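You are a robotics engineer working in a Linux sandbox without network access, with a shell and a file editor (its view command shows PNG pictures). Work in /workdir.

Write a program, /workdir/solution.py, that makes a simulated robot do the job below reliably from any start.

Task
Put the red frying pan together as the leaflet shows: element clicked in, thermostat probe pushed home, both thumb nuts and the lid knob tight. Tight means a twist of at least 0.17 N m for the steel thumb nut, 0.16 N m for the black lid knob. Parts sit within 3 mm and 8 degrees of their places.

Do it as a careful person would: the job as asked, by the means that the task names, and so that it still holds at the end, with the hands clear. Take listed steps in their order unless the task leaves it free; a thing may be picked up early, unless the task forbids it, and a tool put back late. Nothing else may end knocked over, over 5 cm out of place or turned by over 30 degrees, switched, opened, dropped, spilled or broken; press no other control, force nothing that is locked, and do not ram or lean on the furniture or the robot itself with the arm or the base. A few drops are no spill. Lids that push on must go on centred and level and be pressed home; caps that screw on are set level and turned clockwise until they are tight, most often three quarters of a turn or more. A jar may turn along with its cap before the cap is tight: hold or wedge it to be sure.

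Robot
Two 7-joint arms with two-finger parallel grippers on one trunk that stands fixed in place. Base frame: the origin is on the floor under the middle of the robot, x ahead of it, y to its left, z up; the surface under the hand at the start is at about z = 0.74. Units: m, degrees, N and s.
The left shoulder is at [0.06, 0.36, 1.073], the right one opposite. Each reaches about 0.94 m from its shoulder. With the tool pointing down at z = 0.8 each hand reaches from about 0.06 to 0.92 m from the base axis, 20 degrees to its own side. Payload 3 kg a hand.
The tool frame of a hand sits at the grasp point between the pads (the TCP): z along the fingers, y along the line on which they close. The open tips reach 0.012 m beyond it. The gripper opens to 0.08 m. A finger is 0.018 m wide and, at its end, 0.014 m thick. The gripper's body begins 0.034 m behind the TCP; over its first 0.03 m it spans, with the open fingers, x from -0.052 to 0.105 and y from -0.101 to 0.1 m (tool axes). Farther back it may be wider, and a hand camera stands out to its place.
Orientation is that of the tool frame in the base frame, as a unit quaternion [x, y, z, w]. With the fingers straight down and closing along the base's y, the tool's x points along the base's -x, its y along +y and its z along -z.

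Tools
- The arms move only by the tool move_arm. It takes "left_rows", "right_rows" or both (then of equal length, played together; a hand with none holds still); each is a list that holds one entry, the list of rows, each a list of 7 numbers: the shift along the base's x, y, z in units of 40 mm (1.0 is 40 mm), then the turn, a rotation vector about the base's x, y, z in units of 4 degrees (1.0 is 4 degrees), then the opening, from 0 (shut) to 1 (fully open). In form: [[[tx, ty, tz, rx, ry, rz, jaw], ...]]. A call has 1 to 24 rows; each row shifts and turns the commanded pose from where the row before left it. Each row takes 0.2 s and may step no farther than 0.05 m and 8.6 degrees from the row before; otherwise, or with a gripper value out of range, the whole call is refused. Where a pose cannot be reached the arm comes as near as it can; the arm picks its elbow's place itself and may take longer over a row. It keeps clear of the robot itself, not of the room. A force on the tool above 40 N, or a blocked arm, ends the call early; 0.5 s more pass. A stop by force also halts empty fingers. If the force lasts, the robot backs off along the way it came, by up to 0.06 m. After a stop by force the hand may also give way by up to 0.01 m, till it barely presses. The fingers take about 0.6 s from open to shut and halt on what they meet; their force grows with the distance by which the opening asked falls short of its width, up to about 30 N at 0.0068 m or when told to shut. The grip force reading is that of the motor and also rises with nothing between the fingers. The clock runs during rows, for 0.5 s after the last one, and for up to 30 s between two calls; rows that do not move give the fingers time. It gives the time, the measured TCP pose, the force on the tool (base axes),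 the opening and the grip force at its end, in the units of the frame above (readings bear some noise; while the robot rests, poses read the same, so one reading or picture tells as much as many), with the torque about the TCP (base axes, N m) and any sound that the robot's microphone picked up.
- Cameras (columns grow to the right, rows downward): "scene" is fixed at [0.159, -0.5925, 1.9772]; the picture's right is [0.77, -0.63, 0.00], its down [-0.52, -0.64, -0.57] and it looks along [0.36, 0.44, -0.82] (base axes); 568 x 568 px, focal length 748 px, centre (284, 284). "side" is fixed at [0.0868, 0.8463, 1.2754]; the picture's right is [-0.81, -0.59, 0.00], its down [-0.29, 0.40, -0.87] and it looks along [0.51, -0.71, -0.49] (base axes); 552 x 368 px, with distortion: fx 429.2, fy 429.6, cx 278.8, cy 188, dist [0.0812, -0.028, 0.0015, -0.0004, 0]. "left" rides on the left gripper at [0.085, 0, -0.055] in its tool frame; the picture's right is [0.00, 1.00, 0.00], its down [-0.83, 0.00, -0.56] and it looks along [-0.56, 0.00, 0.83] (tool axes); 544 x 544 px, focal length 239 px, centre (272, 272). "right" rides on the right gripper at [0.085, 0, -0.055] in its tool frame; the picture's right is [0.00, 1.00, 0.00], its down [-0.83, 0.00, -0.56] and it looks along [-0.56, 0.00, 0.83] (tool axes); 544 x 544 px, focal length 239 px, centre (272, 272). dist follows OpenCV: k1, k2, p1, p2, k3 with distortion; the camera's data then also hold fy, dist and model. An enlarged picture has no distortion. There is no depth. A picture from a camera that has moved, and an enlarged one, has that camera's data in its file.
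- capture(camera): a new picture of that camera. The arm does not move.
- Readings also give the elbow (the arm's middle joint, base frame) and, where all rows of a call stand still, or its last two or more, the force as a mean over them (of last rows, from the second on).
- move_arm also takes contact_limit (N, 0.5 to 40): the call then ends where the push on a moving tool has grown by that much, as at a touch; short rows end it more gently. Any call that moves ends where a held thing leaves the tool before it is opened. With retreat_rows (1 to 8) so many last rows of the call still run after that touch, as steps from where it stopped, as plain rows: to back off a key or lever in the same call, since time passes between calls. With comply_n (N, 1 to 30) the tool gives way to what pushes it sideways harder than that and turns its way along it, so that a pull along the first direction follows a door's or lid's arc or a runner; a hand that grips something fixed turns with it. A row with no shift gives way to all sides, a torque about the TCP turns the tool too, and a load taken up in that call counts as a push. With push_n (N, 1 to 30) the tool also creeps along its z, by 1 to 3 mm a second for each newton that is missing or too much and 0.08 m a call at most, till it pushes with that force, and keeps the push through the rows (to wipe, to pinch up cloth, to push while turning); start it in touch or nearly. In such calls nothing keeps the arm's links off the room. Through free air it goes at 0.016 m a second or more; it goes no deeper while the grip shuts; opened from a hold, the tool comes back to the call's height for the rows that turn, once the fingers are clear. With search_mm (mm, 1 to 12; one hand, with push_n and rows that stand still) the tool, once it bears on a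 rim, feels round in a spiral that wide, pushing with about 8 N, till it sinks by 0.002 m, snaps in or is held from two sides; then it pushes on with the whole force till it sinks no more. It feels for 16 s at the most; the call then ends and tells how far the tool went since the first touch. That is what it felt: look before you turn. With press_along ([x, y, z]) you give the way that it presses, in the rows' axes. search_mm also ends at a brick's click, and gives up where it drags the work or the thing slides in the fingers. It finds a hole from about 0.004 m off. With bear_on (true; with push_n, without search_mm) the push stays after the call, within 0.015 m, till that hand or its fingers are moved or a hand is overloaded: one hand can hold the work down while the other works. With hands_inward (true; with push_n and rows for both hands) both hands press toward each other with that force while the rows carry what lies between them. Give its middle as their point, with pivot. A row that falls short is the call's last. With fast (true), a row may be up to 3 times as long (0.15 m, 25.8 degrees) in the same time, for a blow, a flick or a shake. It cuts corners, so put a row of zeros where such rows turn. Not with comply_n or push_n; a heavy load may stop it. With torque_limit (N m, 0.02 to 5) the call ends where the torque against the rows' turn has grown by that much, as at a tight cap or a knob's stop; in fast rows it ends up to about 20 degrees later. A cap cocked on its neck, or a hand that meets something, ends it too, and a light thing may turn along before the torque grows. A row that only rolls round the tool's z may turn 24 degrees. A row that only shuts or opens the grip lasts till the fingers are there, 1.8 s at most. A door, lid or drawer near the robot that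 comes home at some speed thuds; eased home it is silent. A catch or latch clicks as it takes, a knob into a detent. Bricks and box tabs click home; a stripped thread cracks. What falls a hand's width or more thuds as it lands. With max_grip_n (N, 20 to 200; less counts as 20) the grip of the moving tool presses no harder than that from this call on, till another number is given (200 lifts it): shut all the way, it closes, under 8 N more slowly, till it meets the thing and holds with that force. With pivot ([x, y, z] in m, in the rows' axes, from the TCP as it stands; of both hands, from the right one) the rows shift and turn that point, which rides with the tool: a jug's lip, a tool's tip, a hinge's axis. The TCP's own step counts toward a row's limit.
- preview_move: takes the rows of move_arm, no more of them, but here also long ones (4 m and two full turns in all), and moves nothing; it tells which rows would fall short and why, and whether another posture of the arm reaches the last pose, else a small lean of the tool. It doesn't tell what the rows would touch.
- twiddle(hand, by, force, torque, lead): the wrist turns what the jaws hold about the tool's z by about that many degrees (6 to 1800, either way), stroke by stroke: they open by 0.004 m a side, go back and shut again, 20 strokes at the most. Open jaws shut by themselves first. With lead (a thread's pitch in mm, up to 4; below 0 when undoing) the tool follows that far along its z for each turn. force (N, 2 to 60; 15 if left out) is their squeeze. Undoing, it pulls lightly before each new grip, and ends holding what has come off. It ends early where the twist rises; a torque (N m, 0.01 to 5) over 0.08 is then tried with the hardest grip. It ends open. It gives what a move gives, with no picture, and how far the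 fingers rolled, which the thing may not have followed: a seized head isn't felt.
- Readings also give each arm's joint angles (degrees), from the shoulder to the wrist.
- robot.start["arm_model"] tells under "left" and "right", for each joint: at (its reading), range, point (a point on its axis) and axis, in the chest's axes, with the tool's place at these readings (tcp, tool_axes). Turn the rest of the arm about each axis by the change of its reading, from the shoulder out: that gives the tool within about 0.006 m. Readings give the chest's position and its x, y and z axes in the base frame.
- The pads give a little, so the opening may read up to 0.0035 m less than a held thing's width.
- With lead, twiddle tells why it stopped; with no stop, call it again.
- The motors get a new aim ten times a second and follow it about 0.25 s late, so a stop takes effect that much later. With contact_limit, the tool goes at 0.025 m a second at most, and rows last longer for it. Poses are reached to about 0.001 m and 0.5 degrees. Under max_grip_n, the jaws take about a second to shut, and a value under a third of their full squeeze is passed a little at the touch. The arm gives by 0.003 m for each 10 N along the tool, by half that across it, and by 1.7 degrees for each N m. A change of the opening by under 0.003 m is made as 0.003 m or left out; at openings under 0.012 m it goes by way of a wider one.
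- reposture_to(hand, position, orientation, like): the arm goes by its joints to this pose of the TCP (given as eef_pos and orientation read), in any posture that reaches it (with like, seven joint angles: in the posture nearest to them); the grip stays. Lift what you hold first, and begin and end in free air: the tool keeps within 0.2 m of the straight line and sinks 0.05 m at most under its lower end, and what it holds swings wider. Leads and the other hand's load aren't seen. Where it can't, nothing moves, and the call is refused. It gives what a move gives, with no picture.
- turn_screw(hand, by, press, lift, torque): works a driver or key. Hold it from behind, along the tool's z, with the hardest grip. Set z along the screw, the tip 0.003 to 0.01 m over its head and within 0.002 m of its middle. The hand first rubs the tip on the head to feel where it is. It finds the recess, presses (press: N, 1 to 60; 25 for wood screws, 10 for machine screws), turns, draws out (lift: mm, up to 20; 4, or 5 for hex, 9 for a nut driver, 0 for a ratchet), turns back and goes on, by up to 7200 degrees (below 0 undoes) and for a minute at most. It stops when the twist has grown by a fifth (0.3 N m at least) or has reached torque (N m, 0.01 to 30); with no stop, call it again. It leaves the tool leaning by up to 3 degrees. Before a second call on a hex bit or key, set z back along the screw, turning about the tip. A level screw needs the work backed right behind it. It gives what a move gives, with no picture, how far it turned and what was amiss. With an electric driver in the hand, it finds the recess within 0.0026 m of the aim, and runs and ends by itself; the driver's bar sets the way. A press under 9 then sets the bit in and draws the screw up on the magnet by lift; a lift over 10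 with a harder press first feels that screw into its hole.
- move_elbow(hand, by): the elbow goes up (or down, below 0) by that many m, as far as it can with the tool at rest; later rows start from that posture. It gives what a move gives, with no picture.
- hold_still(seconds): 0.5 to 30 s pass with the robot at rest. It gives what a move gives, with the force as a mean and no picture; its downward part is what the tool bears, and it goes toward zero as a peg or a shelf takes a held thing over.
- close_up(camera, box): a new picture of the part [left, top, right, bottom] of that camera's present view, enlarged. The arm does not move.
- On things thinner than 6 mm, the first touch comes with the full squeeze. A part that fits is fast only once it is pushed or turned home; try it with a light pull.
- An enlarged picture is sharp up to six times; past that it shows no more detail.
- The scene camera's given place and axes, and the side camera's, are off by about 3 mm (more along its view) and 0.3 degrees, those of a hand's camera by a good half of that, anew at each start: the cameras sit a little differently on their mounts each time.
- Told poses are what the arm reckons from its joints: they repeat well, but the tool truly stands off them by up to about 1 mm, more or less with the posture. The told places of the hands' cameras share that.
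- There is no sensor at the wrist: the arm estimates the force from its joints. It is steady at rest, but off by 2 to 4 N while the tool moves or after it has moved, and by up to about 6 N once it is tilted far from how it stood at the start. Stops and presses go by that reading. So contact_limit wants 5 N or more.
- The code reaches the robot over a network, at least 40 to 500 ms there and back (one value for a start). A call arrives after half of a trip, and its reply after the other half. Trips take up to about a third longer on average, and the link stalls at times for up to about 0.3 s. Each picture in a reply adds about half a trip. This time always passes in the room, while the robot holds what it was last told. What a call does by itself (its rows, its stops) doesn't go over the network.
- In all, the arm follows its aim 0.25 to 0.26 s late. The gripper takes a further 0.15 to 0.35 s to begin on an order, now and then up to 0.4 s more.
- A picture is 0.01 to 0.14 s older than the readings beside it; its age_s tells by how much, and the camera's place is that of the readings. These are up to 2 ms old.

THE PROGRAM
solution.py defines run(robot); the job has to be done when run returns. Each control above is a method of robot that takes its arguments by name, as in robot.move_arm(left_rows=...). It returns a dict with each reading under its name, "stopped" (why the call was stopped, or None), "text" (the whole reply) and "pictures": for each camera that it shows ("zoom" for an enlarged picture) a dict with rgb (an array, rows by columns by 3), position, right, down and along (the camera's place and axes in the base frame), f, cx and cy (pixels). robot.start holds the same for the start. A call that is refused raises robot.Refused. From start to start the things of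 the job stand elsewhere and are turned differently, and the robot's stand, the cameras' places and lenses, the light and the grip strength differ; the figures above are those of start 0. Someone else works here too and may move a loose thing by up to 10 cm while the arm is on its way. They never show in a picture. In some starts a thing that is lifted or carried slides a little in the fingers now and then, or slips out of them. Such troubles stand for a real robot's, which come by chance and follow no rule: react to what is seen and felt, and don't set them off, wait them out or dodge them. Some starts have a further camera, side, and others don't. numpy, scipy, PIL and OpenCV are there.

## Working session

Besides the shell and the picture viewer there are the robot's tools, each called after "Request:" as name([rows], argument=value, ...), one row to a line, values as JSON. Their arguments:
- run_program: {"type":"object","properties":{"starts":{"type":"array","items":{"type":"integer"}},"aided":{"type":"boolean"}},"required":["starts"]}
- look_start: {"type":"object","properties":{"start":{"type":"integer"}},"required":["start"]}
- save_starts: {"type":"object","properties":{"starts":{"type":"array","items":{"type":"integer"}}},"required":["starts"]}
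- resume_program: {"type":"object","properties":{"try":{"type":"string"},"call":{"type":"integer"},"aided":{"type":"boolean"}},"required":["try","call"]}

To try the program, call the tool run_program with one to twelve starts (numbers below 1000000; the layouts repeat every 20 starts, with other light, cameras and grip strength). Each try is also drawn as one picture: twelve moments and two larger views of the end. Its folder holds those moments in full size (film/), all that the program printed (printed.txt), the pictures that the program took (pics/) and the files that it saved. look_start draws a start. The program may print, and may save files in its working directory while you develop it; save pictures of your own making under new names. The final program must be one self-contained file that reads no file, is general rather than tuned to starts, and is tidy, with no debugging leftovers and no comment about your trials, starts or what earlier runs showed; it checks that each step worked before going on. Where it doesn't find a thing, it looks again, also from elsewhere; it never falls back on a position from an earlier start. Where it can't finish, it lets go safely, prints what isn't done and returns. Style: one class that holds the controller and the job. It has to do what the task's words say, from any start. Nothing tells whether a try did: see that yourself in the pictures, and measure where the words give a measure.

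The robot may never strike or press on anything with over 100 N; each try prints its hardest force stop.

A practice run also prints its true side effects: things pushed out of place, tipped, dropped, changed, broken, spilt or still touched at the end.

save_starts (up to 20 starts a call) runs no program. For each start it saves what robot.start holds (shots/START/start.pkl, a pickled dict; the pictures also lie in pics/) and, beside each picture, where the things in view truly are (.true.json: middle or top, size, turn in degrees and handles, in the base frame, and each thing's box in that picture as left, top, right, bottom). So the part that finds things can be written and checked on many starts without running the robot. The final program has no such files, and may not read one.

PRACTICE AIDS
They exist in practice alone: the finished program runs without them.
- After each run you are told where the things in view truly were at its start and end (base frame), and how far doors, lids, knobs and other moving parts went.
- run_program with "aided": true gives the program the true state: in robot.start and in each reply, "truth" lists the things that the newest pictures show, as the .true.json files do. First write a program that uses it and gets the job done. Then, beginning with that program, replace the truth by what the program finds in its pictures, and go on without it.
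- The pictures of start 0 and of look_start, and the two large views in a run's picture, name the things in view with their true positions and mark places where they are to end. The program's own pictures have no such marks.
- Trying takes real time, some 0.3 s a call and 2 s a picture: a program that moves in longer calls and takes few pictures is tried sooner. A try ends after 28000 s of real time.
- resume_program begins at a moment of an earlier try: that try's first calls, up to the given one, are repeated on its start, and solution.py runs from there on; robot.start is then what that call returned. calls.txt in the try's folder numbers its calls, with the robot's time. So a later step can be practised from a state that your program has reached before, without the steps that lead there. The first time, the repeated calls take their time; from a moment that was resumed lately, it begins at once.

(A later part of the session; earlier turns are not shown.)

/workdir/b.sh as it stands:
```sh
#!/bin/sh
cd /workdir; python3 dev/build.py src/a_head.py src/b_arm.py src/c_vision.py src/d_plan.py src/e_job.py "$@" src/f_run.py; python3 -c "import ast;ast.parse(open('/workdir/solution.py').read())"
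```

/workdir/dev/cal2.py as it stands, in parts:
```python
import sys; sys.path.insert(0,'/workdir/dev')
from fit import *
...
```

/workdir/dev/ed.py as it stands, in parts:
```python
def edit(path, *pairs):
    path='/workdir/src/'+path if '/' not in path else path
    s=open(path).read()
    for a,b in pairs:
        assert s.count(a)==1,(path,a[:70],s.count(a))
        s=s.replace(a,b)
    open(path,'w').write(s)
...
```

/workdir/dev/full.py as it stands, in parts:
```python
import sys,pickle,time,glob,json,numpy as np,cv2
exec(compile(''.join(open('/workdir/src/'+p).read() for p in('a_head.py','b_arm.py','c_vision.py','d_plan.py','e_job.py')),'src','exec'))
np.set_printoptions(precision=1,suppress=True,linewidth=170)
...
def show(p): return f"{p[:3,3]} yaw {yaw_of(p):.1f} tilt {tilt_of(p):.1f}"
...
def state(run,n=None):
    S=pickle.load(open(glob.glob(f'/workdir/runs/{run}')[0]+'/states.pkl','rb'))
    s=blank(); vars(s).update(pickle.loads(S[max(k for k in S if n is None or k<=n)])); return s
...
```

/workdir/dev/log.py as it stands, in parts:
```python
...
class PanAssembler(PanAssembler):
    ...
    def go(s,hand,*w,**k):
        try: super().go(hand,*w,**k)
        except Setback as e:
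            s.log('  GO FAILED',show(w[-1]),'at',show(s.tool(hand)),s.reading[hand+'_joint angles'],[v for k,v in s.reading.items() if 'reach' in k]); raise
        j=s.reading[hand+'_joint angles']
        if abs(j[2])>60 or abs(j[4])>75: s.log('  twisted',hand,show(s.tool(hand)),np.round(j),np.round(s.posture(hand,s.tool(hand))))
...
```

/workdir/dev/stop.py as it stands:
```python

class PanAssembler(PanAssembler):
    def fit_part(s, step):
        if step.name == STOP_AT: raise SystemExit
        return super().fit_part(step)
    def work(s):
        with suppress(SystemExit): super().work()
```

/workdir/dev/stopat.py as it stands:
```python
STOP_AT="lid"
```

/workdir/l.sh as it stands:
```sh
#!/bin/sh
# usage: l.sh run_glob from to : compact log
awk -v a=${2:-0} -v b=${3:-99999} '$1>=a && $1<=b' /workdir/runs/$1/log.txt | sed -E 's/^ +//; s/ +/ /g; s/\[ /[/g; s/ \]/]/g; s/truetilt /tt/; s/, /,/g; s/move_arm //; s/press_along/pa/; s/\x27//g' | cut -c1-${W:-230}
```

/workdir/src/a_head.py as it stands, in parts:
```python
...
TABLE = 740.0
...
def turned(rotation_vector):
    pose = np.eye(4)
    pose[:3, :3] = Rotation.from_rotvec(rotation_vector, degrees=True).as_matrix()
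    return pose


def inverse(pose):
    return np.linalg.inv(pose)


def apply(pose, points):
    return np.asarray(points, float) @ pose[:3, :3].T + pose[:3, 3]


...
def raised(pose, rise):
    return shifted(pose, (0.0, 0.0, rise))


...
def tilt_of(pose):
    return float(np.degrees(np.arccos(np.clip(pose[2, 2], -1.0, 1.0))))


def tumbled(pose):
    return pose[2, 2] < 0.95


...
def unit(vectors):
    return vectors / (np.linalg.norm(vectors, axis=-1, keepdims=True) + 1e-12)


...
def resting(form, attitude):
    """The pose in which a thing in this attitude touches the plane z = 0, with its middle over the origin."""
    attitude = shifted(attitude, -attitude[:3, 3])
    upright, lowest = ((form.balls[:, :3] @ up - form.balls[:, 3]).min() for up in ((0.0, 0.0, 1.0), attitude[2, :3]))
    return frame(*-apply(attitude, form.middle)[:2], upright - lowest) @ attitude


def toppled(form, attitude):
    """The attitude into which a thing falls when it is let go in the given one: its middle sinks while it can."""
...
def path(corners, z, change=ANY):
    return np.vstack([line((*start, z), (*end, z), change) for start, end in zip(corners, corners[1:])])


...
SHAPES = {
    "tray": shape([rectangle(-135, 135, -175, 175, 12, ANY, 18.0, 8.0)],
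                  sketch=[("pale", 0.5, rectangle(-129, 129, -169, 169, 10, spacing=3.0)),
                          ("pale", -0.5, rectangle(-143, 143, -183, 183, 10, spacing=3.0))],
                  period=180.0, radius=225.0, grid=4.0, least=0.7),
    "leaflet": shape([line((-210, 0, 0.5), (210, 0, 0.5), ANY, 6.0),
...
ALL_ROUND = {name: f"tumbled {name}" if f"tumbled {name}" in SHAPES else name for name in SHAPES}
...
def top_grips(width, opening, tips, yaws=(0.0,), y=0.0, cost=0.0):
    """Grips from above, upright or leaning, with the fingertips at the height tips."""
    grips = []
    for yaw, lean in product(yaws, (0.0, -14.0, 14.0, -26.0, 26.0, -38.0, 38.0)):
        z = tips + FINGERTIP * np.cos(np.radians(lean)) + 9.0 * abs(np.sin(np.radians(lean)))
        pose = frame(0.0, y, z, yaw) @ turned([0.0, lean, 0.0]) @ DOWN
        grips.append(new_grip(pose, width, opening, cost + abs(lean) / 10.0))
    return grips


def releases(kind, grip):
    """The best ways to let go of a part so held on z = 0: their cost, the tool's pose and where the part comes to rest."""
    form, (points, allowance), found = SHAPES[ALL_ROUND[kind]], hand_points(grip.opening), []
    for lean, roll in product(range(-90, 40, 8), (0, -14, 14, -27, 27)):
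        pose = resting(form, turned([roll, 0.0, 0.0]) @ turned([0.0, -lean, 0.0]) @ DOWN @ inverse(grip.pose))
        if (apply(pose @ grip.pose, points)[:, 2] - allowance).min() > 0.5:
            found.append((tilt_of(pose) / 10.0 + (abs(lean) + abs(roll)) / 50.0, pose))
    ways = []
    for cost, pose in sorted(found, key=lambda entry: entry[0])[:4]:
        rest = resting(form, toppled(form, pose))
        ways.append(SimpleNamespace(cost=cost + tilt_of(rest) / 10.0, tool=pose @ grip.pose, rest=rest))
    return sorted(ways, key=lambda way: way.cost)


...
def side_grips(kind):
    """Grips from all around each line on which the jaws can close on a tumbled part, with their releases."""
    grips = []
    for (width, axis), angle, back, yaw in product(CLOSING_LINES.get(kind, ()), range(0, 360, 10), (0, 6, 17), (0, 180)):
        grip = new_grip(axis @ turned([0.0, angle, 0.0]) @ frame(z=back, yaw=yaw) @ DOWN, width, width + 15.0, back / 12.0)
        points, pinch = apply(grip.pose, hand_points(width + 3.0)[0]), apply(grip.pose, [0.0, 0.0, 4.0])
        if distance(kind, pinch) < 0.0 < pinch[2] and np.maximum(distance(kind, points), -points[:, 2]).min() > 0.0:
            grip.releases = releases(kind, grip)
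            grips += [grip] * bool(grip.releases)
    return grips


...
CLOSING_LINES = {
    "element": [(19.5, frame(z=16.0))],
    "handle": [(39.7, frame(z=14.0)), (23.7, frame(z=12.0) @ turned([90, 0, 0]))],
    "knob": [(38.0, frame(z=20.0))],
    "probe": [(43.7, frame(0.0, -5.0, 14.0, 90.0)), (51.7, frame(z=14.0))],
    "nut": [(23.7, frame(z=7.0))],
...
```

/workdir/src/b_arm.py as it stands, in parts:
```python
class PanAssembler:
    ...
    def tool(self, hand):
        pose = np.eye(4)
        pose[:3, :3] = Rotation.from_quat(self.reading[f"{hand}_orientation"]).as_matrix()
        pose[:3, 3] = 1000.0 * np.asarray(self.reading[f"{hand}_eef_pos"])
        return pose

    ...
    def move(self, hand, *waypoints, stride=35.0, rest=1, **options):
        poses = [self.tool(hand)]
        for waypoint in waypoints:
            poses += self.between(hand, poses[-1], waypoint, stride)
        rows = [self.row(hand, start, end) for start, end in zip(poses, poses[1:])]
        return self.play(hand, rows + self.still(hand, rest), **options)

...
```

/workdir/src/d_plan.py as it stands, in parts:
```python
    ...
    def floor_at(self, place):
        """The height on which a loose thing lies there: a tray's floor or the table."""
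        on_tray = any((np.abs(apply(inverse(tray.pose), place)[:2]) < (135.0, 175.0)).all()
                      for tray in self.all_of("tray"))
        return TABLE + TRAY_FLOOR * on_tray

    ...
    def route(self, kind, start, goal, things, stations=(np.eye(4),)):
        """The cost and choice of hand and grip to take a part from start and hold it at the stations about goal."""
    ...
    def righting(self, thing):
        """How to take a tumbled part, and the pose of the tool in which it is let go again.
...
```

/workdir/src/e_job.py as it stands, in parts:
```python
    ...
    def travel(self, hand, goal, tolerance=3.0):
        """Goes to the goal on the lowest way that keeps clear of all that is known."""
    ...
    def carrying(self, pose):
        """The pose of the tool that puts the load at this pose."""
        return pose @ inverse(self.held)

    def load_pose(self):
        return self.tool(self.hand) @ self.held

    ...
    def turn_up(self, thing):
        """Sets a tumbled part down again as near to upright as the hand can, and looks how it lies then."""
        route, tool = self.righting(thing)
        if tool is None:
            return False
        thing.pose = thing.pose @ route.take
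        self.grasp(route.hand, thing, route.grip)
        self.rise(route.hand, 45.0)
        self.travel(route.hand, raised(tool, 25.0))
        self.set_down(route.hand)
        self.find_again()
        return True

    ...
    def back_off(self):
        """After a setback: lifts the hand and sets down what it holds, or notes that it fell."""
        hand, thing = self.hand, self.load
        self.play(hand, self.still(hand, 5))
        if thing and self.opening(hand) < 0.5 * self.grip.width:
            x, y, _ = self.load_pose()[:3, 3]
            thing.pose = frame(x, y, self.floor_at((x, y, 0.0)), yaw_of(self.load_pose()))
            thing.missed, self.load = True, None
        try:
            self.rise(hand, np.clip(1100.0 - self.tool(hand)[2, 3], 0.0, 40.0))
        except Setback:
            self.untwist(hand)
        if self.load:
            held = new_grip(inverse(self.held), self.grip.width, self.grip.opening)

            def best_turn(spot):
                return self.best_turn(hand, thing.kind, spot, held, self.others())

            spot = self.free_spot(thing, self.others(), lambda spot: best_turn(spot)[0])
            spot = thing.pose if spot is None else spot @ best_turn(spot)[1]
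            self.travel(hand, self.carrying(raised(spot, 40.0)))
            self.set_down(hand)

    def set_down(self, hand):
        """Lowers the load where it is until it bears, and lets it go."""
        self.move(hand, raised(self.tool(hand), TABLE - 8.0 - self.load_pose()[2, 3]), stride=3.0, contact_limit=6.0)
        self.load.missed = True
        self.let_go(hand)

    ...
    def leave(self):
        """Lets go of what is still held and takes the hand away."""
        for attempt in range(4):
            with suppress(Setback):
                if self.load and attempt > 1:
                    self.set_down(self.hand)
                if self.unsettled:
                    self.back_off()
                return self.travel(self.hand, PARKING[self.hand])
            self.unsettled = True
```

```bash
cd /workdir; W=150 ./l.sh 059_start109 153 280 | grep -vE " M nut|twisted|held off" | head -70
```

```text
153 1260 > l {contact_limit: 8.0} [438.5 -21.7 754.6] y39.7 t160.9 F [-0.1,0.2,1.9] T [-0.11,-0.06,0.13] w 39.1 STOP:w 12 (left hand): the force on th
153 1260 SETBACK the left hand met something on its way down
153 1260 BACK_OFF
155 1264 == fit_part second nut real 507
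155 1264 TURN_UP nut [440.3 -19.1 753.1] y39.5 t179.2
157 1282 MT tumbled nut [157] sup 0.84 [439.8 -19.6 752.9] y26.3 t176.7 d[-0.5 -0.5 -0.3] err [0.8 -0.6 12.9] y-0.0 tt180
159 1285 MT tumbled nut [157,159] sup 0.82 [440.1 -19.1 753.6] y26.3 t179.3 d[0.3 0.4 0.1] err [1.1 -0.1 13.6] y0.0 tt180
163 1295 > l {contact_limit: 8.0} [436.6 -20.5 754.7] y26.0 t160.4 F [0.8,-1.5,2.3] T [0.14,0.05,0.22] w 39.1 STOP:w 12 (left hand): the force on the 
163 1295 SETBACK the left hand met something on its way down
163 1295 BACK_OFF
165 1299 == fit_part second nut real 550
165 1299 TURN_UP nut [440.1 -19.1 753.6] y26.3 t179.3
169 1334 MT tumbled nut [169] sup 0.76 [439.2 -19.7 753.4] y-165.9 t163.3 d[-0.8 -0.6 -0.2] err [0.2 -0.7 13.4] y-0.0 tt180
171 1337 MT tumbled nut [169,171] sup 0.85 [434.9 -20.9 757.5] y-165.4 t178.0 d[-1.8 -0.5 -1.8] err [-4.1 -1.9 17.5] y-0.0 tt180
179 1359 > r {contact_limit: 6.0} [392.7 -60. 763.3] y119.7 t138.0 F [1.7,1.0,2.6] T [0.13,0.2,-0.18] w 24.1 STOP:w 9 (right hand): the force on the t
179 1359 let_go [392.5 -57.2 762.6] y-60.3 t118.0
181 1362 LOCATE nut [392.5 -57.2 762.6] y-60.3 t118.0
184 1369 find nut 1 [[407.7 -75.8 740.] y-0.0 t0.0 err [12.7 -12.8 5.] y-0.0 tt120]
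188 1374 turned up True [408. -76.5 754.3] y-0.0 t179.9 err [13. -13.5 19.3] y0.0 tt120
188 1374 TURN_UP nut [408. -76.5 754.3] y-0.0 t179.9
190 1400 MT tumbled nut [190] sup 1.00 [407.2 -75.9 752.1] y139.2 t163.5 d[-0.8 0.6 -2.2] err [12.2 -12.9 17.1] y0.0 tt120
192 1402 MT tumbled nut [190,192] sup 0.10 [406.5 -67.7 753.3] y139.0 t172.6 d[-0.9 8.3 -0.4] err [11.5 -4.7 18.3] y0.0 tt120
192 1402 SETBACK the pictures dont show the nut where it was expected
192 1402 BACK_OFF
194 1411 LOCATE nut [407.4 -76.1 753.8] y138.9 t180.0
196 1417 find nut 1 [[350.9 -57.8 740.] y-0.0 t0.0 err [-44.1 5.2 5.] y-0.0 tt120]
200 1422 == fit_part second nut real 693
200 1422 TURN_UP nut [350.7 -57.7 754.3] y-0.0 t179.9
203 1446 MT tumbled nut [203] sup 0.65 [350.5 -57.9 753.7] y-18.4 t172.9 d[-0.2 -0.2 -0.6] err [-44.5 5.1 18.7] y-0.0 tt120
205 1449 MT tumbled nut [203,205] sup 0.83 [350. -57.5 754.] y-18.1 t179.9 d[-0.4 0.4 0.1] err [-45. 5.5 19.] y0.0 tt120
209 1458 > r {contact_limit: 8.0} [351.8 -59. 754.1] y162.0 t160.4 F [1.8,0.5,1.5] T [-0.1,0.08,0.1] w 38.8 STOP:w 12 (right hand): the force on the t
213 1470 > r {contact_limit: 6.0} [351.7 -59.1 758.] y89.8 t138.1 F [1.8,0.2,1.7] T [0.33,0.06,-0.11] w 24.1 STOP:w 11 (right hand): the force on the 
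213 1470 let_go [352.6 -58.1 756.] y-90.2 t118.4
215 1474 LOCATE nut [352.6 -58.1 756.] y-90.2 t118.4
217 1478 find nut 1 [[351.5 -82.6 740.] y-0.0 t0.0 err [0.5 -0.6 0.] y-0.0 tt180]
221 1483 turned up True [351.5 -82.9 754.3] y0.0 t179.9 err [0.5 -0.9 14.3] y0.0 tt180
221 1483 TURN_UP nut [351.5 -82.9 754.3] y0.0 t179.9
225 1510 MT tumbled nut [225] sup 0.70 [352.9 -82.2 754.] y30.4 t172.1 d[1.4 0.8 -0.3] err [1.9 -0.2 14.] y-0.0 tt180
227 1513 MT tumbled nut [225,227] sup 0.81 [352.1 -82.1 753.7] y30.6 t179.7 d[-0.6 0.1 0.1] err [1.1 -0.1 13.7] y0.0 tt180
233 1526 > l {} [354.6 -82.1 797.3] y-149.3 t160.1 F [1.4,-0.3,1.4] T [-0.02,0.01,-0.13] w 13.9 STOP:w 5 (left hand): the held thing left the tool; th
233 1526 GO FAILED [354.2 -82.1 799.3] y-149.4 t160.1 at [354.6 -82.1 797.3] y-149.3 t160.1 [71.7,28.7,-18.2,125.1,48.7,39.4,-135.5] []
233 1526 SETBACK the left hand was stopped on its way
233 1526 BACK_OFF
235 1530 LOCATE nut [352.5 -82.1 740.] y30.5 t0.0
239 1541 find nut 1 [[349.8 -83.8 740.] y-0.0 t0.0 err [-2.2 -0.8 0.] y-0.0 tt180]
243 1546 == fit_part second nut real 824
249 1561 M handle [247,249] sup 0.88 [562.1 -36.4 817.5] y-90.6 t0.6 d[0.6 1. -1.] err [-0.2 0.6 -0.5] y0.4 tt0
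249 1561 M stud [247,249] sup 0.93 [562. -37. 853.9] y-90.6 t0.0 d[0.9 0.4 -0.1] 
249 1561 fetch nut left grip [0. 0. 21.3] y-0.0 t180.0 w 23.7
264 1584 > l {contact_limit: 6.0} [562.2 -37. 874.2] y-90.4 t179.3 F [0.3,-1.4,3.4] T [0.09,-0.06,0.1] w 23.8 STOP:w 6 (left hand): the force on the t
264 1584 touch_down 4.6 xy [0.1 -0.]
265 1587 > l {push_n: 8.0,pa: [0.0,0.0,-1.0]} [561.9 -37.1 863.3] y-90.4 t179.3 F [0.2,-0.6,4.0] T [-0.03,-0.11,0.11] w 23.8 
266 1589 > l {push_n: 6.0,pa: [0.0,0.0,-1.0]} [561.9 -37.1 863.3] y-90.5 t179.3 F [0.7,-0.6,4.2] T [-0.04,-0.14,0.1] w 23.8 
266 1589 BACK_OFF
270 1600 > l {contact_limit: 6.0} [373.5 -85.9 761.1] y-104.8 t179.4 F [0.1,0.2,1.5] T [-0.07,-0.09,0.2] w 23.8 STOP:w 17 (left hand): the force on th
270 1600 let_go [373.4 -85.8 739.7] y-105.0 t0.2
272 1602 SETBACK the nut is the wrong way up
272 1602 BACK_OFF
276 1612 END real 892
```

```bash
cd /workdir; cat > /tmp/e.py <<'E'
import sys; sys.path.insert(0,'/workdir/dev')
from ed import *
edit('a_head.py',('''    """The best ways to let go of a part so held on z = 0: their cost, the tool's pose and where the part comes to rest."""''',
'''    """The best ways to let go of a part so held, on or just over z = 0: cost, the tool's pose and the part's rest."""'''),
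('''        if (apply(pose @ grip.pose, points)[:, 2] - allowance).min() > 0.5:
            found.append((tilt_of(pose) / 10.0 + (abs(lean) + abs(roll)) / 50.0, pose))
''','''        hover = max(0.0, 0.5 - (apply(pose @ grip.pose, points)[:, 2] - allowance).min())
        if hover < 10.0:
            found.append((tilt_of(pose) / 10.0 + (abs(lean) + abs(roll)) / 50.0 + hover / 18.0, raised(pose, hover)))
'''),
('''    grips = []
    for (width, axis), angle, back, yaw in product(CLOSING_LINES.get(kind, ()), range(0, 360, 10), (0, 6, 17), (0, 180)):
''','''    grips, backs = [], (0, 6, 17) if SHAPES[kind].period else (0, 5, 9)
    for (width, axis), angle, back, yaw in product(CLOSING_LINES.get(kind, ()), range(0, 360, 10), backs, (0, 180)):
'''))
edit('e_job.py',('''        self.travel(route.hand, raised(tool, 25.0))
        self.set_down(route.hand)
''','''        self.travel(route.hand, raised(tool, 25.0))
        self.set_down(route.hand, 28.0)
'''),
('''            self.travel(hand, self.carrying(raised(spot, 40.0)))
            self.set_down(hand)
''','''            self.travel(hand, self.carrying(raised(spot, 40.0)))
            self.set_down(hand, 52.0)
'''),
('''    def set_down(self, hand):
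        """Lowers the load where it is until it bears, and lets it go."""
        self.move(hand, raised(self.tool(hand), TABLE - 8.0 - self.load_pose()[2, 3]), stride=3.0, contact_limit=6.0)
''','''    def set_down(self, hand, depth):
        """Lowers the load by depth, or until it bears, and lets it go."""
        self.move(hand, raised(self.tool(hand), -depth), stride=3.0, contact_limit=6.0)
'''),
('''                    self.set_down(self.hand)
''','''                    self.set_down(self.hand, self.load_pose()[2, 3] - TABLE + 8.0)
'''),('tries=8','tries=12'))
E
python3 /tmp/e.py; cat > /tmp/v7.py <<'E'
import sys; sys.path.insert(0,'/workdir/dev')
from full import *
for run,n in [('059_start109',144),('059_start109',28),('052_start115',56),('052_start121',108)]:
    s=state(run,n); t=[t for t in s.things if tumbled(t.pose)][0]; t0=time.time(); route,tool=s.righting(t)
    take=t.pose@route.take@route.grip.pose; p=tool@inverse(route.grip.pose)
    print(run,t.kind,show(t.pose),'| take',route.hand,show(take),'cost',round(route.grip.cost*12),'| release',show(tool),'part tilt',round(tilt_of(p)),'hover',round(p[2,3]-resting(SHAPES[ALL_ROUND[t.kind]],p)[2,3]-s.floor_at(p[:3,3]),1),round(time.time()-t0),flush=True)
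E
python3 /tmp/v7.py; ./r.sh 059_start109 144 dev/stopat.py dev/stop.py
```

```text
059_start109 nut [439.4 -19.8 754.1] yaw 0.0 tilt 180.0 | take left [436.  -24.5 754. ] yaw -125.5 tilt 140.0 cost 9 | release [354.7 -20.2 762.2] yaw 180.0 tilt 158.0 part tilt 118 hover 0.0 64
state at 144 of [0, 28, 108, 144, 155, 165, 200, 243]
Traceback (most recent call last):
  File "/tmp/v7.py", line 5, in <module>
    take=t.pose@route.take@route.grip.pose; p=tool@inverse(route.grip.pose)
                ^^^^^^^^^^
AttributeError: 'NoneType' object has no attribute 'take'
```

```bash
cd /workdir; cat > /tmp/e.py <<'E'
import sys; sys.path.insert(0,'/workdir/dev')
from ed import *
edit('a_head.py',('(0, 6, 17) if SHAPES[kind].period else (0, 5, 9)','(0, 6, 17) if SHAPES[kind].period else (0, 8, 13)'),
('''        rest = resting(form, toppled(form, pose))
''','''        at_worst = turned(9.0 * unit(np.cross((0.0, 0.0, 1.0), pose[:3, 2]))) @ pose
        rest = resting(form, toppled(form, at_worst))
'''))
E
python3 /tmp/e.py; python3 /tmp/v7.py; ./r.sh 059_start109 144 dev/stopat.py dev/stop.py
```

```text
059_start109 nut [439.4 -19.8 754.1] yaw 0.0 tilt 180.0 | take left [434.6 -26.6 757.1] yaw -125.5 tilt 140.0 cost 13 | release [356.9 -23.4 764.9] yaw 150.0 tilt 150.0 part tilt 110 hover 0.0 57
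059_start109 nut [ 708.2 -126.9  752.5] yaw -78.1 tilt 94.4 | take right [ 706.9 -123.7  764.5] yaw -67.3 tilt 164.4 cost 13 | release [341.7 -14.7 767.4] yaw 150.0 tilt 122.0 part tilt 52 hover 6.7 19
052_start115 knob [473.7 -65.5 766.9] yaw 65.1 tilt 98.2 | take right [460.6 -82.8 777. ] yaw 52.9 tilt 171.8 cost 13 | release [333.9 101.  775.7] yaw 150.0 tilt 114.0 part tilt 24 hover 7.3 3
052_start121 knob [ 424.  -181.2  773.5] yaw -136.7 tilt 172.0 | take left [ 427.3 -188.1  765.8] yaw 112.8 tilt 157.6 cost 13 | release [689.5   4.8 768.8] yaw -120.0 tilt 130.0 part tilt 100 hover 0.0 7
state at 144 of [0, 28, 108, 144, 155, 165, 200, 243]
```

```bash
cd /workdir; cat > /tmp/e.py <<'E'
import sys; sys.path.insert(0,'/workdir/dev')
from ed import *
edit('a_head.py',('''    grips, backs = [], (0, 6, 17) if SHAPES[kind].period else (0, 8, 13)
''','''    grips, backs = [], {0: 0.0, 6: 0.5, 17: 1.4} if SHAPES[kind].period else {0: 0.0, 9: 0.6, 13: 3.5}
'''),('width, width + 15.0, back / 12.0)','width, width + 15.0, backs[back])'))
E
python3 /tmp/e.py; ./r.sh 059_start109 144 dev/stopat.py dev/stop.py
```

```text
state at 144 of [0, 28, 108, 144, 155, 165, 200, 243]
```

Request:
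resume_program(try="059_start109", call=476, aided=true)

```text
start 109: the program ran to its end; ended at 2357 s after 387 calls; force stops 0; side effects: none; picture: runs/060_start109/film.png
truly, at the start (base frame, m): frying pan stand middle [0.524, 0.077, 0.783], turned -91.0 degrees; reflector dish middle [0.419, 0.42, 0.752], turned -95.0 degrees; red pan middle [0.588, 0.351, 0.772], turned -95.0 degrees; side handle middle [0.477, -0.18, 0.755], turned -91.0 degrees; side handle middle [0.399, -0.178, 0.755], turned -91.0 degrees; round glass lid middle [0.594, -0.306, 0.77], turned -91.0 degrees; grey thermostat probe middle [0.392, -0.289, 0.761], turned 105.0 degrees; heating element middle [0.416, 0.287, 0.755], turned -95.0 degrees; steel thumb nut middle [0.741, -0.203, 0.747], turned 167.0 degrees; steel thumb nut middle [0.575, -0.086, 0.747], turned 45.0 degrees; black lid knob middle [0.366, -0.372, 0.759], turned 96.0 degrees; frying pan leaflet middle [0.845, 0.157, 0.873], turned -80.0 degrees; cream enamel tray middle [0.52, -0.266, 0.746], turned -91.0 degrees; white enamel tray middle [0.512, 0.357, 0.746], turned -95.0 degrees
truly, at the end (base frame, m): frying pan stand middle [0.524, 0.076, 0.783], turned -91.0 degrees; red pan middle [0.562, 0.074, 0.826], turned -91.0 degrees; side handle middle [0.564, 0.205, 0.829], turned 88.0 degrees; side handle middle [0.559, -0.057, 0.829], turned -93.0 degrees; round glass lid middle [0.594, -0.306, 0.77], turned -91.0 degrees; grey thermostat probe middle [0.392, -0.289, 0.761], turned 105.0 degrees; steel thumb nut middle [0.56, -0.038, 0.849], turned -82.0 degrees; steel thumb nut middle [0.565, 0.186, 0.849], turned 6.0 degrees; black lid knob middle [0.366, -0.372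, 0.759], turned 96.0 degrees; frying pan leaflet middle [0.845, 0.157, 0.873], turned -80.0 degrees; cream enamel tray middle [0.52, -0.267, 0.746], turned -91.0 degrees; white enamel tray middle [0.512, 0.357, 0.746], turned -95.0 degrees
Trying again: the pictures don't show the nut where it was expected
Trying again: the pictures don't show the nut where it was expected
Trying again: the nut is the wrong way up
Trying again: the right hand was stopped on its way
Trying again: the nut is the wrong way up
Trying again: the left hand met something on its way down
Trying again: the left hand was stopped on its way
Trying again: the right hand was stopped on its way
```

```bash
cd /workdir; W=140 ./l.sh 060_start109 | grep -v "== fit_part.* real 0" | grep -vE " M nut|twisted|MT |held off|BACK_OFF" | head -60
```

```text
0 0 == skip real 0
0 0 == skip real 0
0 0 TURN_UP nut [439.4 -19.8 754.1] y0.0 t180.0
3 1268 SETBACK the pictures dont show the nut where it was expected
5 1274 LOCATE nut [439.4 -19.8 754.1] y-125.5 t180.0
7 1280 find nut 1 [[349.9 -7.1 740.] y0.0 t0.0 err [-0.1 -0.1 0.] y0.0 tt0]
11 1284 == fit_part second nut real 89
11 1284 TURN_UP nut [350.2 -7.3 753.2] y0.0 t179.7
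17 1334 > reposture_to r {position: [0.2860999999999995,0.02949999999999909,1.0799],orientation: [0.9690142789533374,-0.24700471085496287,-5
25 1354 > r {contact_limit: 6.0} [347.7 -57.6 759.3] y119.8 t130.3 F [0.0,1.1,2.5] T [0.37,0.09,-0.23] w 23.8 STOP:w 11 (right hand): the fo
25 1354 let_go [347.4 -58.6 756.3] y-60.2 t110.5
27 1357 LOCATE nut [347.4 -58.6 756.3] y-60.2 t110.5
30 1364 find nut 1 []
32 1372 > reposture_to r {position: [0.3830999999999993,-0.0666000000000007,1.0801],orientation: [0.0,1.0,0.0,6.123233995736766e-17],like: [
36 1376 attitude nut ([280.5 27.2 750.9] y-2.8 t67.2,err [-68.5 87.2 15.9] y-0.0 tt90) 0.38 5
40 1388 attitude nut ([353.1 -66.5 751.7] y-59.4 t89.2,err [4.1 -6.5 16.7] y-0.0 tt90) 0.78 6
40 1388 turned up True [346.3 -54.2 751.9] y-59.4 t90.8 err [-2.7 5.8 16.9] y-0.0 tt90
40 1388 TURN_UP nut [346.3 -54.2 751.9] y-59.4 t90.8
55 1432 > l {contact_limit: 6.0} [356.3 -19.4 762.6] y-179.8 t157.9 F [0.6,-1.4,3.6] T [0.1,-0.25,0.13] w 23.5 STOP:w 10 (left hand): the fo
55 1432 let_go [357.4 -18.8 748.2] y179.8 t37.8
57 1436 LOCATE nut [357.4 -18.8 748.2] y179.8 t37.8
60 1443 find nut 1 [[357.5 -20.7 740.] y0.0 t0.0 err [0.5 0.3 0.] y0.0 tt180]
64 1448 turned up True [357.3 -20.7 740.1] y0.0 t0.3 err [0.3 0.3 0.1] y0.0 tt180
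68 1454 M handle [66,68] sup 0.92 [562.4 -36.4 818.6] y-90.8 t4.8 d[0.9 1. 0.1] err [0.1 0.6 3.6] y0.2 tt4
68 1454 M stud [66,68] sup 0.74 [561.9 -37.5 855.2] y-90.6 t0.0 d[0.5 0.9 1.2] 
68 1454 fetch nut left grip [0. 0. 21.3] y-0.0 t180.0 w 23.7
72 1460 SETBACK the pictures dont show the nut where it was expected
74 1467 LOCATE nut [357.6 -20.6 739.2] y-90.0 t0.0
76 1472 find nut 1 [[339.5 -77.2 740.] y0.0 t0.0 err [-17.5 -56.2 0.] y0.0 tt180]
81 1484 == fit_part second nut real 291
87 1499 M handle [85,87] sup 0.90 [562.4 -36.2 818.9] y-90.8 t4.8 d[-0.5 0.5 0.4] err [0.1 0.8 3.9] y0.2 tt4
87 1499 M stud [85,87] sup 0.91 [561.5 -37.2 854.] y-90.6 t0.0 d[0.1 1.1 -0.] 
87 1499 fetch nut left grip [0. 0. 21.3] y-0.0 t180.0 w 23.7
102 1523 touch_down -3.6 xy [-0.2 -0.3]
103 1525 > l {push_n: 6.0,pa: [0.0,0.0,-1.0]} [561.3 -36.9 863.6] y-90.6 t179.2 F [-0.2,-1.3,5.9] T [0.23,-0.1,0.06] w 23.8 
107 1536 > l {contact_limit: 6.0} [370.7 -86.4 761.6] y-104.7 t179.2 F [-1.1,0.6,1.9] T [-0.13,-0.17,0.12] w 23.8 STOP:w 16 (left hand): the
107 1536 let_go [370.5 -87.2 739.8] y-104.8 t0.4
109 1539 SETBACK the nut is the wrong way up
111 1542 LOCATE nut [370.6 -87.2 753.8] y-104.8 t179.6
115 1553 find nut 1 [[370.1 -87.1 740.] y-0.0 t0.0 err [0.1 -0.1 0.] y-0.0 tt180]
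119 1558 == fit_part second nut real 358
119 1558 TURN_UP nut [370.3 -87.5 754.2] y0.0 t179.9
133 1624 > l {contact_limit: 6.0} [351. -27.2 758.9] y-90.0 t130.2 F [-0.9,-1.1,4.3] T [-0.22,-0.26,0.09] w 23.8 STOP:w 11 (left hand): the 
133 1624 let_go [351.7 -27.3 755.8] y-89.9 t109.9
135 1628 LOCATE nut [351.7 -27.3 755.8] y-89.9 t109.9
137 1633 find nut 1 []
139 1640 > reposture_to l {position: [0.3814999999999994,-0.018599999999999284,1.0799],orientation: [0.000999995500026429,0.9999995000043749
143 1645 attitude nut ([276.5 101.9 770.3] y0.0 t109.9,err [-80.5 127.9 33.3] y-0.0 tt90) 0.34 5
147 1656 attitude nut ([297.6 -51.5 756.] y2.0 t108.9,err [-59.4 -25.5 19.] y0.0 tt90) 0.33 4
151 1666 attitude nut ([356.8 -33.5 752.] y93.0 t90.3,err [-0.2 -7.5 15.] y0.0 tt90) 0.81 6
151 1666 turned up True [356.8 -33.5 752.] y93.0 t90.3 err [-0.2 -7.5 15.] y0.0 tt90
151 1666 TURN_UP nut [356.8 -33.5 752.] y93.0 t90.3
164 1704 > r {} [355.1 -20.9 816.7] y130.9 t176.1 F [1.0,1.4,1.8] T [-0.05,0.09,0.1] w 10.5 STOP:w 10 (right hand): the held thing left the 
164 1704 GO FAILED [354.7 -20.2 786.2] y180.0 t158.0 at [355.1 -20.9 816.7] y130.9 t176.1 [52.5,14.3,-3.3,146.2,-8.8,20.3,-73.4] []
164 1704 SETBACK the right hand was stopped on its way
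166 1708 LOCATE nut [358.9 -26.7 740.] y130.8 t0.0
168 1713 find nut 1 [[339.6 2.4 740.] y0.0 t0.0 err [-16.4 28.4 -41.] y0.0 tt90]
172 1718 == fit_part second nut real 524
176 1724 M handle [174,176] sup 0.91 [561.2 -37.4 817.7] y-90.7 t0.8 d[-1.4 -1. -0.8] err [-1.2 -0.4 -0.3] y0.3 tt0
176 1724 M stud [174,176] sup 0.85 [560.4 -38. 853.9] y-90.6 t0.0 d[0.1 0.3 -0.1] 
```

```bash
cd /workdir; cp -r src /tmp/src_060; ./b.sh; cat dev/t_plan.py | head -40; (cd dev; timeout 500 python3 t_plan.py "range(10)" > /tmp/p1.txt 2>&1 & timeout 500 python3 t_plan.py "range(10,20)" > /tmp/p2.txt 2>&1; wait); cut -c1-200 /tmp/p1.txt /tmp/p2.txt
```

```text
from full import *
class P(PanAssembler):
    def measure_stand(s): pass
    def use(s,h): s.hand=h
    def nearest_hand(s,p): return 'left'
    def press(s,*a,**k): pass
    def drag_stand(s,shift): print('  DRAG',shift); st=s.fitted['stand']; st.pose=shifted(st.pose,shift); s.dragged+=shift
    def fetch(s,thing,route):
        thing.pose=thing.pose@route.take; s.hand=route.hand; s.load=thing; s.held=inverse(route.grip.pose); t=thing.pose@route.grip.pose
        s.txt=f"{thing.kind}:{route.hand[0]}"+(f" lean{tilt_of(route.grip.pose):.0f}" if thing.kind not in('dish','pan') and tilt_of(route.grip.pose)>1 else '')+(' high' if thing.kind=='nut' and route.grip.pose[2,3]>20 else '')+f" c{s.crowding(t,route.grip.opening,s.others()):.1f}"
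    def aim(s,*a): pass
    def touch_down(s,h,goal,l): s.goal=goal; return 0
    def load_pose(s): return s.goal
    def click_in(s,*a): return True
    def draw_over_socket(s,*a): pass
    def push_home(s,h,step): s.goal=s.seat_of(step); return True
    def let_go(s,h):
        far=norm((s.goal-s.fitted['stand'].pose)[:2,3])
        print(s.txt+(f' ASIDE{s.goal[:2,3]}' if s.goal[2,3]<750 else ''),end=' | '); s.load.pose=s.goal; s.load=None
    def tighten(s,thing,step):
        c,ch=s.turning_hand(step.kind,thing.pose,s.others(thing)); print('turn',ch and ch[0][0],end=' | ')
        if ch: s.hand=ch[0]
        return True
    def inspect(s,thing,step): thing.pose=s.seat_of(step); return True
for n in eval(sys.argv[1]):
    s=P(SimpleNamespace(start={f'{h}_grip_width':.08 for h in HANDS})); s.things=true_things(20+n); s.fitted['stand']=s.all_of('stand')[0]
    print('L',n); t0=time.time()
    try:
        s.make_room(); print('  hard',round(s.hardship(s.fitted['stand'].pose),1),round(time.time()-t0),end=' ')
        for st in STEPS: s.fit_part(st)
    except Setback as e: print('FAIL',e)
    print(round(time.time()-t0))
L 0
  DRAG [-12.  12.   0.]
  hard 2.7 8 dish:l c1.3 | element:l lean180 c0.3 | pan:l c0.0 | handle:r lean180 c0.0 | handle:l lean180 c0.8 | nut:r lean180 high c0.0 | turn r | nut:r lean166 high c0.0 | turn l | lid:r lean180 c0.
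L 1
nut:r lean180 high c0.0 ASIDE[584.5 -39.6] |   hard 1.7 8 dish:l c1.3 | element:l lean180 c0.3 | pan:l c0.0 | handle:l lean180 c0.0 | handle:l lean180 c1.2 | nut:r lean180 c1.2 | turn r | nut:r lean18
L 2
  hard 2.0 2 dish:l c1.3 | element:l lean180 c0.3 | pan:l c0.0 | handle:l lean180 c0.0 | handle:l lean180 c0.8 | nut:l lean180 high c0.3 | turn l | nut:r lean180 high c1.8 | turn r | lid:r lean180 c0.
L 3
nut:r lean166 high c0.0 ASIDE[ 660.  -184.7] |   hard 1.7 17 dish:l c1.3 | element:l lean180 c0.3 | pan:l c0.0 | handle:l lean180 c0.0 | handle:l lean180 c0.8 | nut:r lean180 high c0.0 | turn r | nut:
L 4
  hard 1.7 1 dish:l c1.3 | element:r lean180 c0.3 | pan:l c0.0 | handle:r lean180 c0.0 | handle:l lean180 c1.5 | nut:r lean180 high c0.0 | turn r | nut:r lean180 high c0.0 | turn r | lid:r lean180 c0.
L 5
nut:r lean154 high c1.8 ASIDE[618.6 -42.4] | nut:l lean154 high c1.0 ASIDE[354.6 -42.4] |   hard 1.7 24 dish:l c1.3 | element:l lean180 c0.3 | pan:l c0.0 | handle:l lean180 c0.0 | handle:l lean180 c0.
L 6
handle:r lean166 c0.5 ASIDE[487.6 -19.4] |   hard 2.6 13 dish:l c1.3 | element:l lean180 c0.3 | pan:l c0.0 | handle:l lean180 c0.0 | handle:l lean180 c0.9 | nut:l lean180 high c0.0 | turn l | nut:r le
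L 7
  hard 1.7 2 dish:l c1.3 | element:l lean180 c0.3 | pan:l c0.0 | handle:r lean180 c0.0 | handle:r lean180 c0.8 | nut:r lean180 high c0.0 | turn r | nut:r lean180 c1.9 | turn r | lid:r lean180 c0.0 | k
L 8
nut:r lean180 high c0.0 ASIDE[588.4  12.3] |   hard 1.7 9 dish:l c1.3 | element:l lean180 c0.3 | pan:l c0.0 | handle:l lean180 c0.0 | handle:l lean180 c0.8 | nut:r lean180 high c0.0 | turn r | nut:l l
L 9
nut:r lean180 high c0.2 ASIDE[636.5 -86.4] |   hard 1.7 11 dish:l c1.3 | element:r lean180 c0.3 | pan:l c0.0 | handle:l lean180 c0.0 | handle:l lean180 c0.9 | nut:r lean180 high c0.0 | turn r | nut:r 
L 10
  hard 1.7 2 dish:l c1.3 | element:l lean180 c0.3 | pan:l c0.0 | handle:l lean180 c0.0 | handle:l lean180 c0.8 | nut:r lean180 high c0.0 | turn r | nut:r lean180 c1.4 | turn r | lid:r lean180 c0.0 | k
L 11
nut:r lean180 high c1.7 ASIDE[ 587.5 -163.7] | nut:l lean154 high c1.2 ASIDE[ 521.5 -163.7] |   hard 1.7 40 dish:l c1.3 | element:r lean180 c0.3 | pan:l c0.0 | handle:l lean180 c0.0 | handle:l lean180
L 12
nut:r lean180 c1.4 ASIDE[ 599.8 -215.4] | nut:r lean180 high c0.0 ASIDE[ 533.8 -237.4] |   hard 1.7 9 dish:l c1.3 | element:r lean180 c0.3 | pan:l c0.0 | handle:l lean180 c0.0 | handle:l lean180 c1.5 
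L 13
  DRAG [-42.   0.   0.]
  hard 2.1 102 dish:l c1.3 | element:l lean180 c0.3 | pan:l c0.0 | handle:l lean180 c0.0 | handle:l lean180 c0.8 | nut:r lean180 high c0.0 | turn r | nut:r lean180 c1.6 | turn r | lid:r lean180 c0.0 |
L 14
  hard 1.7 1 dish:l c1.3 | element:l lean180 c0.3 | pan:l c0.0 | handle:r lean180 c0.0 | handle:l lean180 c0.8 | nut:r lean180 high c0.2 | turn r | nut:l lean180 c1.2 | turn l | lid:l lean180 c0.0 | k
L 15
  DRAG [ 12. -12.   0.]
  hard 1.9 16 dish:l c1.3 | element:l lean180 c0.3 | pan:l c0.0 | handle:r lean180 c0.0 | handle:l lean180 c1.7 | nut:r lean180 c1.2 | turn r | nut:l lean180 high c1.8 | turn l | lid:l lean180 c0.0 | 
L 16
nut:l lean180 high c0.0 ASIDE[456.5 260.3] |   hard 1.7 10 dish:l c1.3 | element:l lean180 c0.3 | pan:l c0.0 | handle:r lean180 c0.5 | handle:l lean180 c0.8 | nut:r lean180 high c0.0 | turn r | nut:l 
L 17
nut:l lean154 high c1.0 ASIDE[376.5 -32.4] |   hard 1.7 33 dish:l c1.3 | element:l lean180 c0.3 | pan:l c0.0 | handle:r lean180 c0.0 | handle:l lean180 c0.8 ASIDE[ 354.5 -142.4] | handle:l lean180 c0.
L 18
  DRAG [-6.  0.  0.]
nut:r lean166 high c1.5 ASIDE[673.8 -44.6] |   hard 2.7 15 dish:l c1.3 | element:l lean180 c0.3 | pan:l c0.0 | handle:r lean180 c0.0 | handle:l lean180 c0.8 | nut:r lean180 c1.2 | turn r | nut:l lean1
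L 19
  hard 1.7 2 dish:l c1.3 | element:r lean180 c0.3 | pan:l c0.0 | handle:r lean180 c0.0 | handle:r lean180 c0.8 | nut:r lean180 c1.2 | turn r | nut:r lean166 high c0.3 | turn r | lid:r lean180 c0.0 | k
```

```bash
cd /workdir; python3 -m pyflakes solution.py 2>&1 | head; awk 'length>125{print FILENAME": "FNR": "length}' solution.py; python3 - <<'E'
import ast,re
src=open('/workdir/solution.py').read(); t=ast.parse(src)
names=[n.name for n in ast.walk(t) if isinstance(n,ast.FunctionDef)]+[x.id for n in t.body if isinstance(n,ast.Assign) for tg in n.targets for x in ast.walk(tg) if isinstance(x,ast.Name)]
print([n for n in set(names) if len(re.findall(r'\b'+n+r'\b',src))<2])
print(len(src.split('\n')))
E
cat dev/build.py
```

```text
python3.13: No module named pyflakes
solution.py: 522: 126
solution.py: 552: 126
solution.py: 1030: 126
solution.py: 1045: 126
solution.py: 1405: 129
solution.py: 1516: 128
solution.py: 1693: 126
solution.py: 1767: 126
['__init__']
2027
import sys
parts=sys.argv[1:]
open('/workdir/solution.py','w').write(''.join(open('/workdir/'+p).read() for p in parts))
```

```bash
cd /workdir; grep -c FAIL /tmp/p1.txt /tmp/p2.txt; grep -c "probe:" /tmp/p1.txt /tmp/p2.txt; awk 'length>120' solution.py | wc -l; ./b.sh dev/log.py
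```

```text
/tmp/p1.txt:0
/tmp/p2.txt:0
/tmp/p1.txt:10
/tmp/p2.txt:10
24
```

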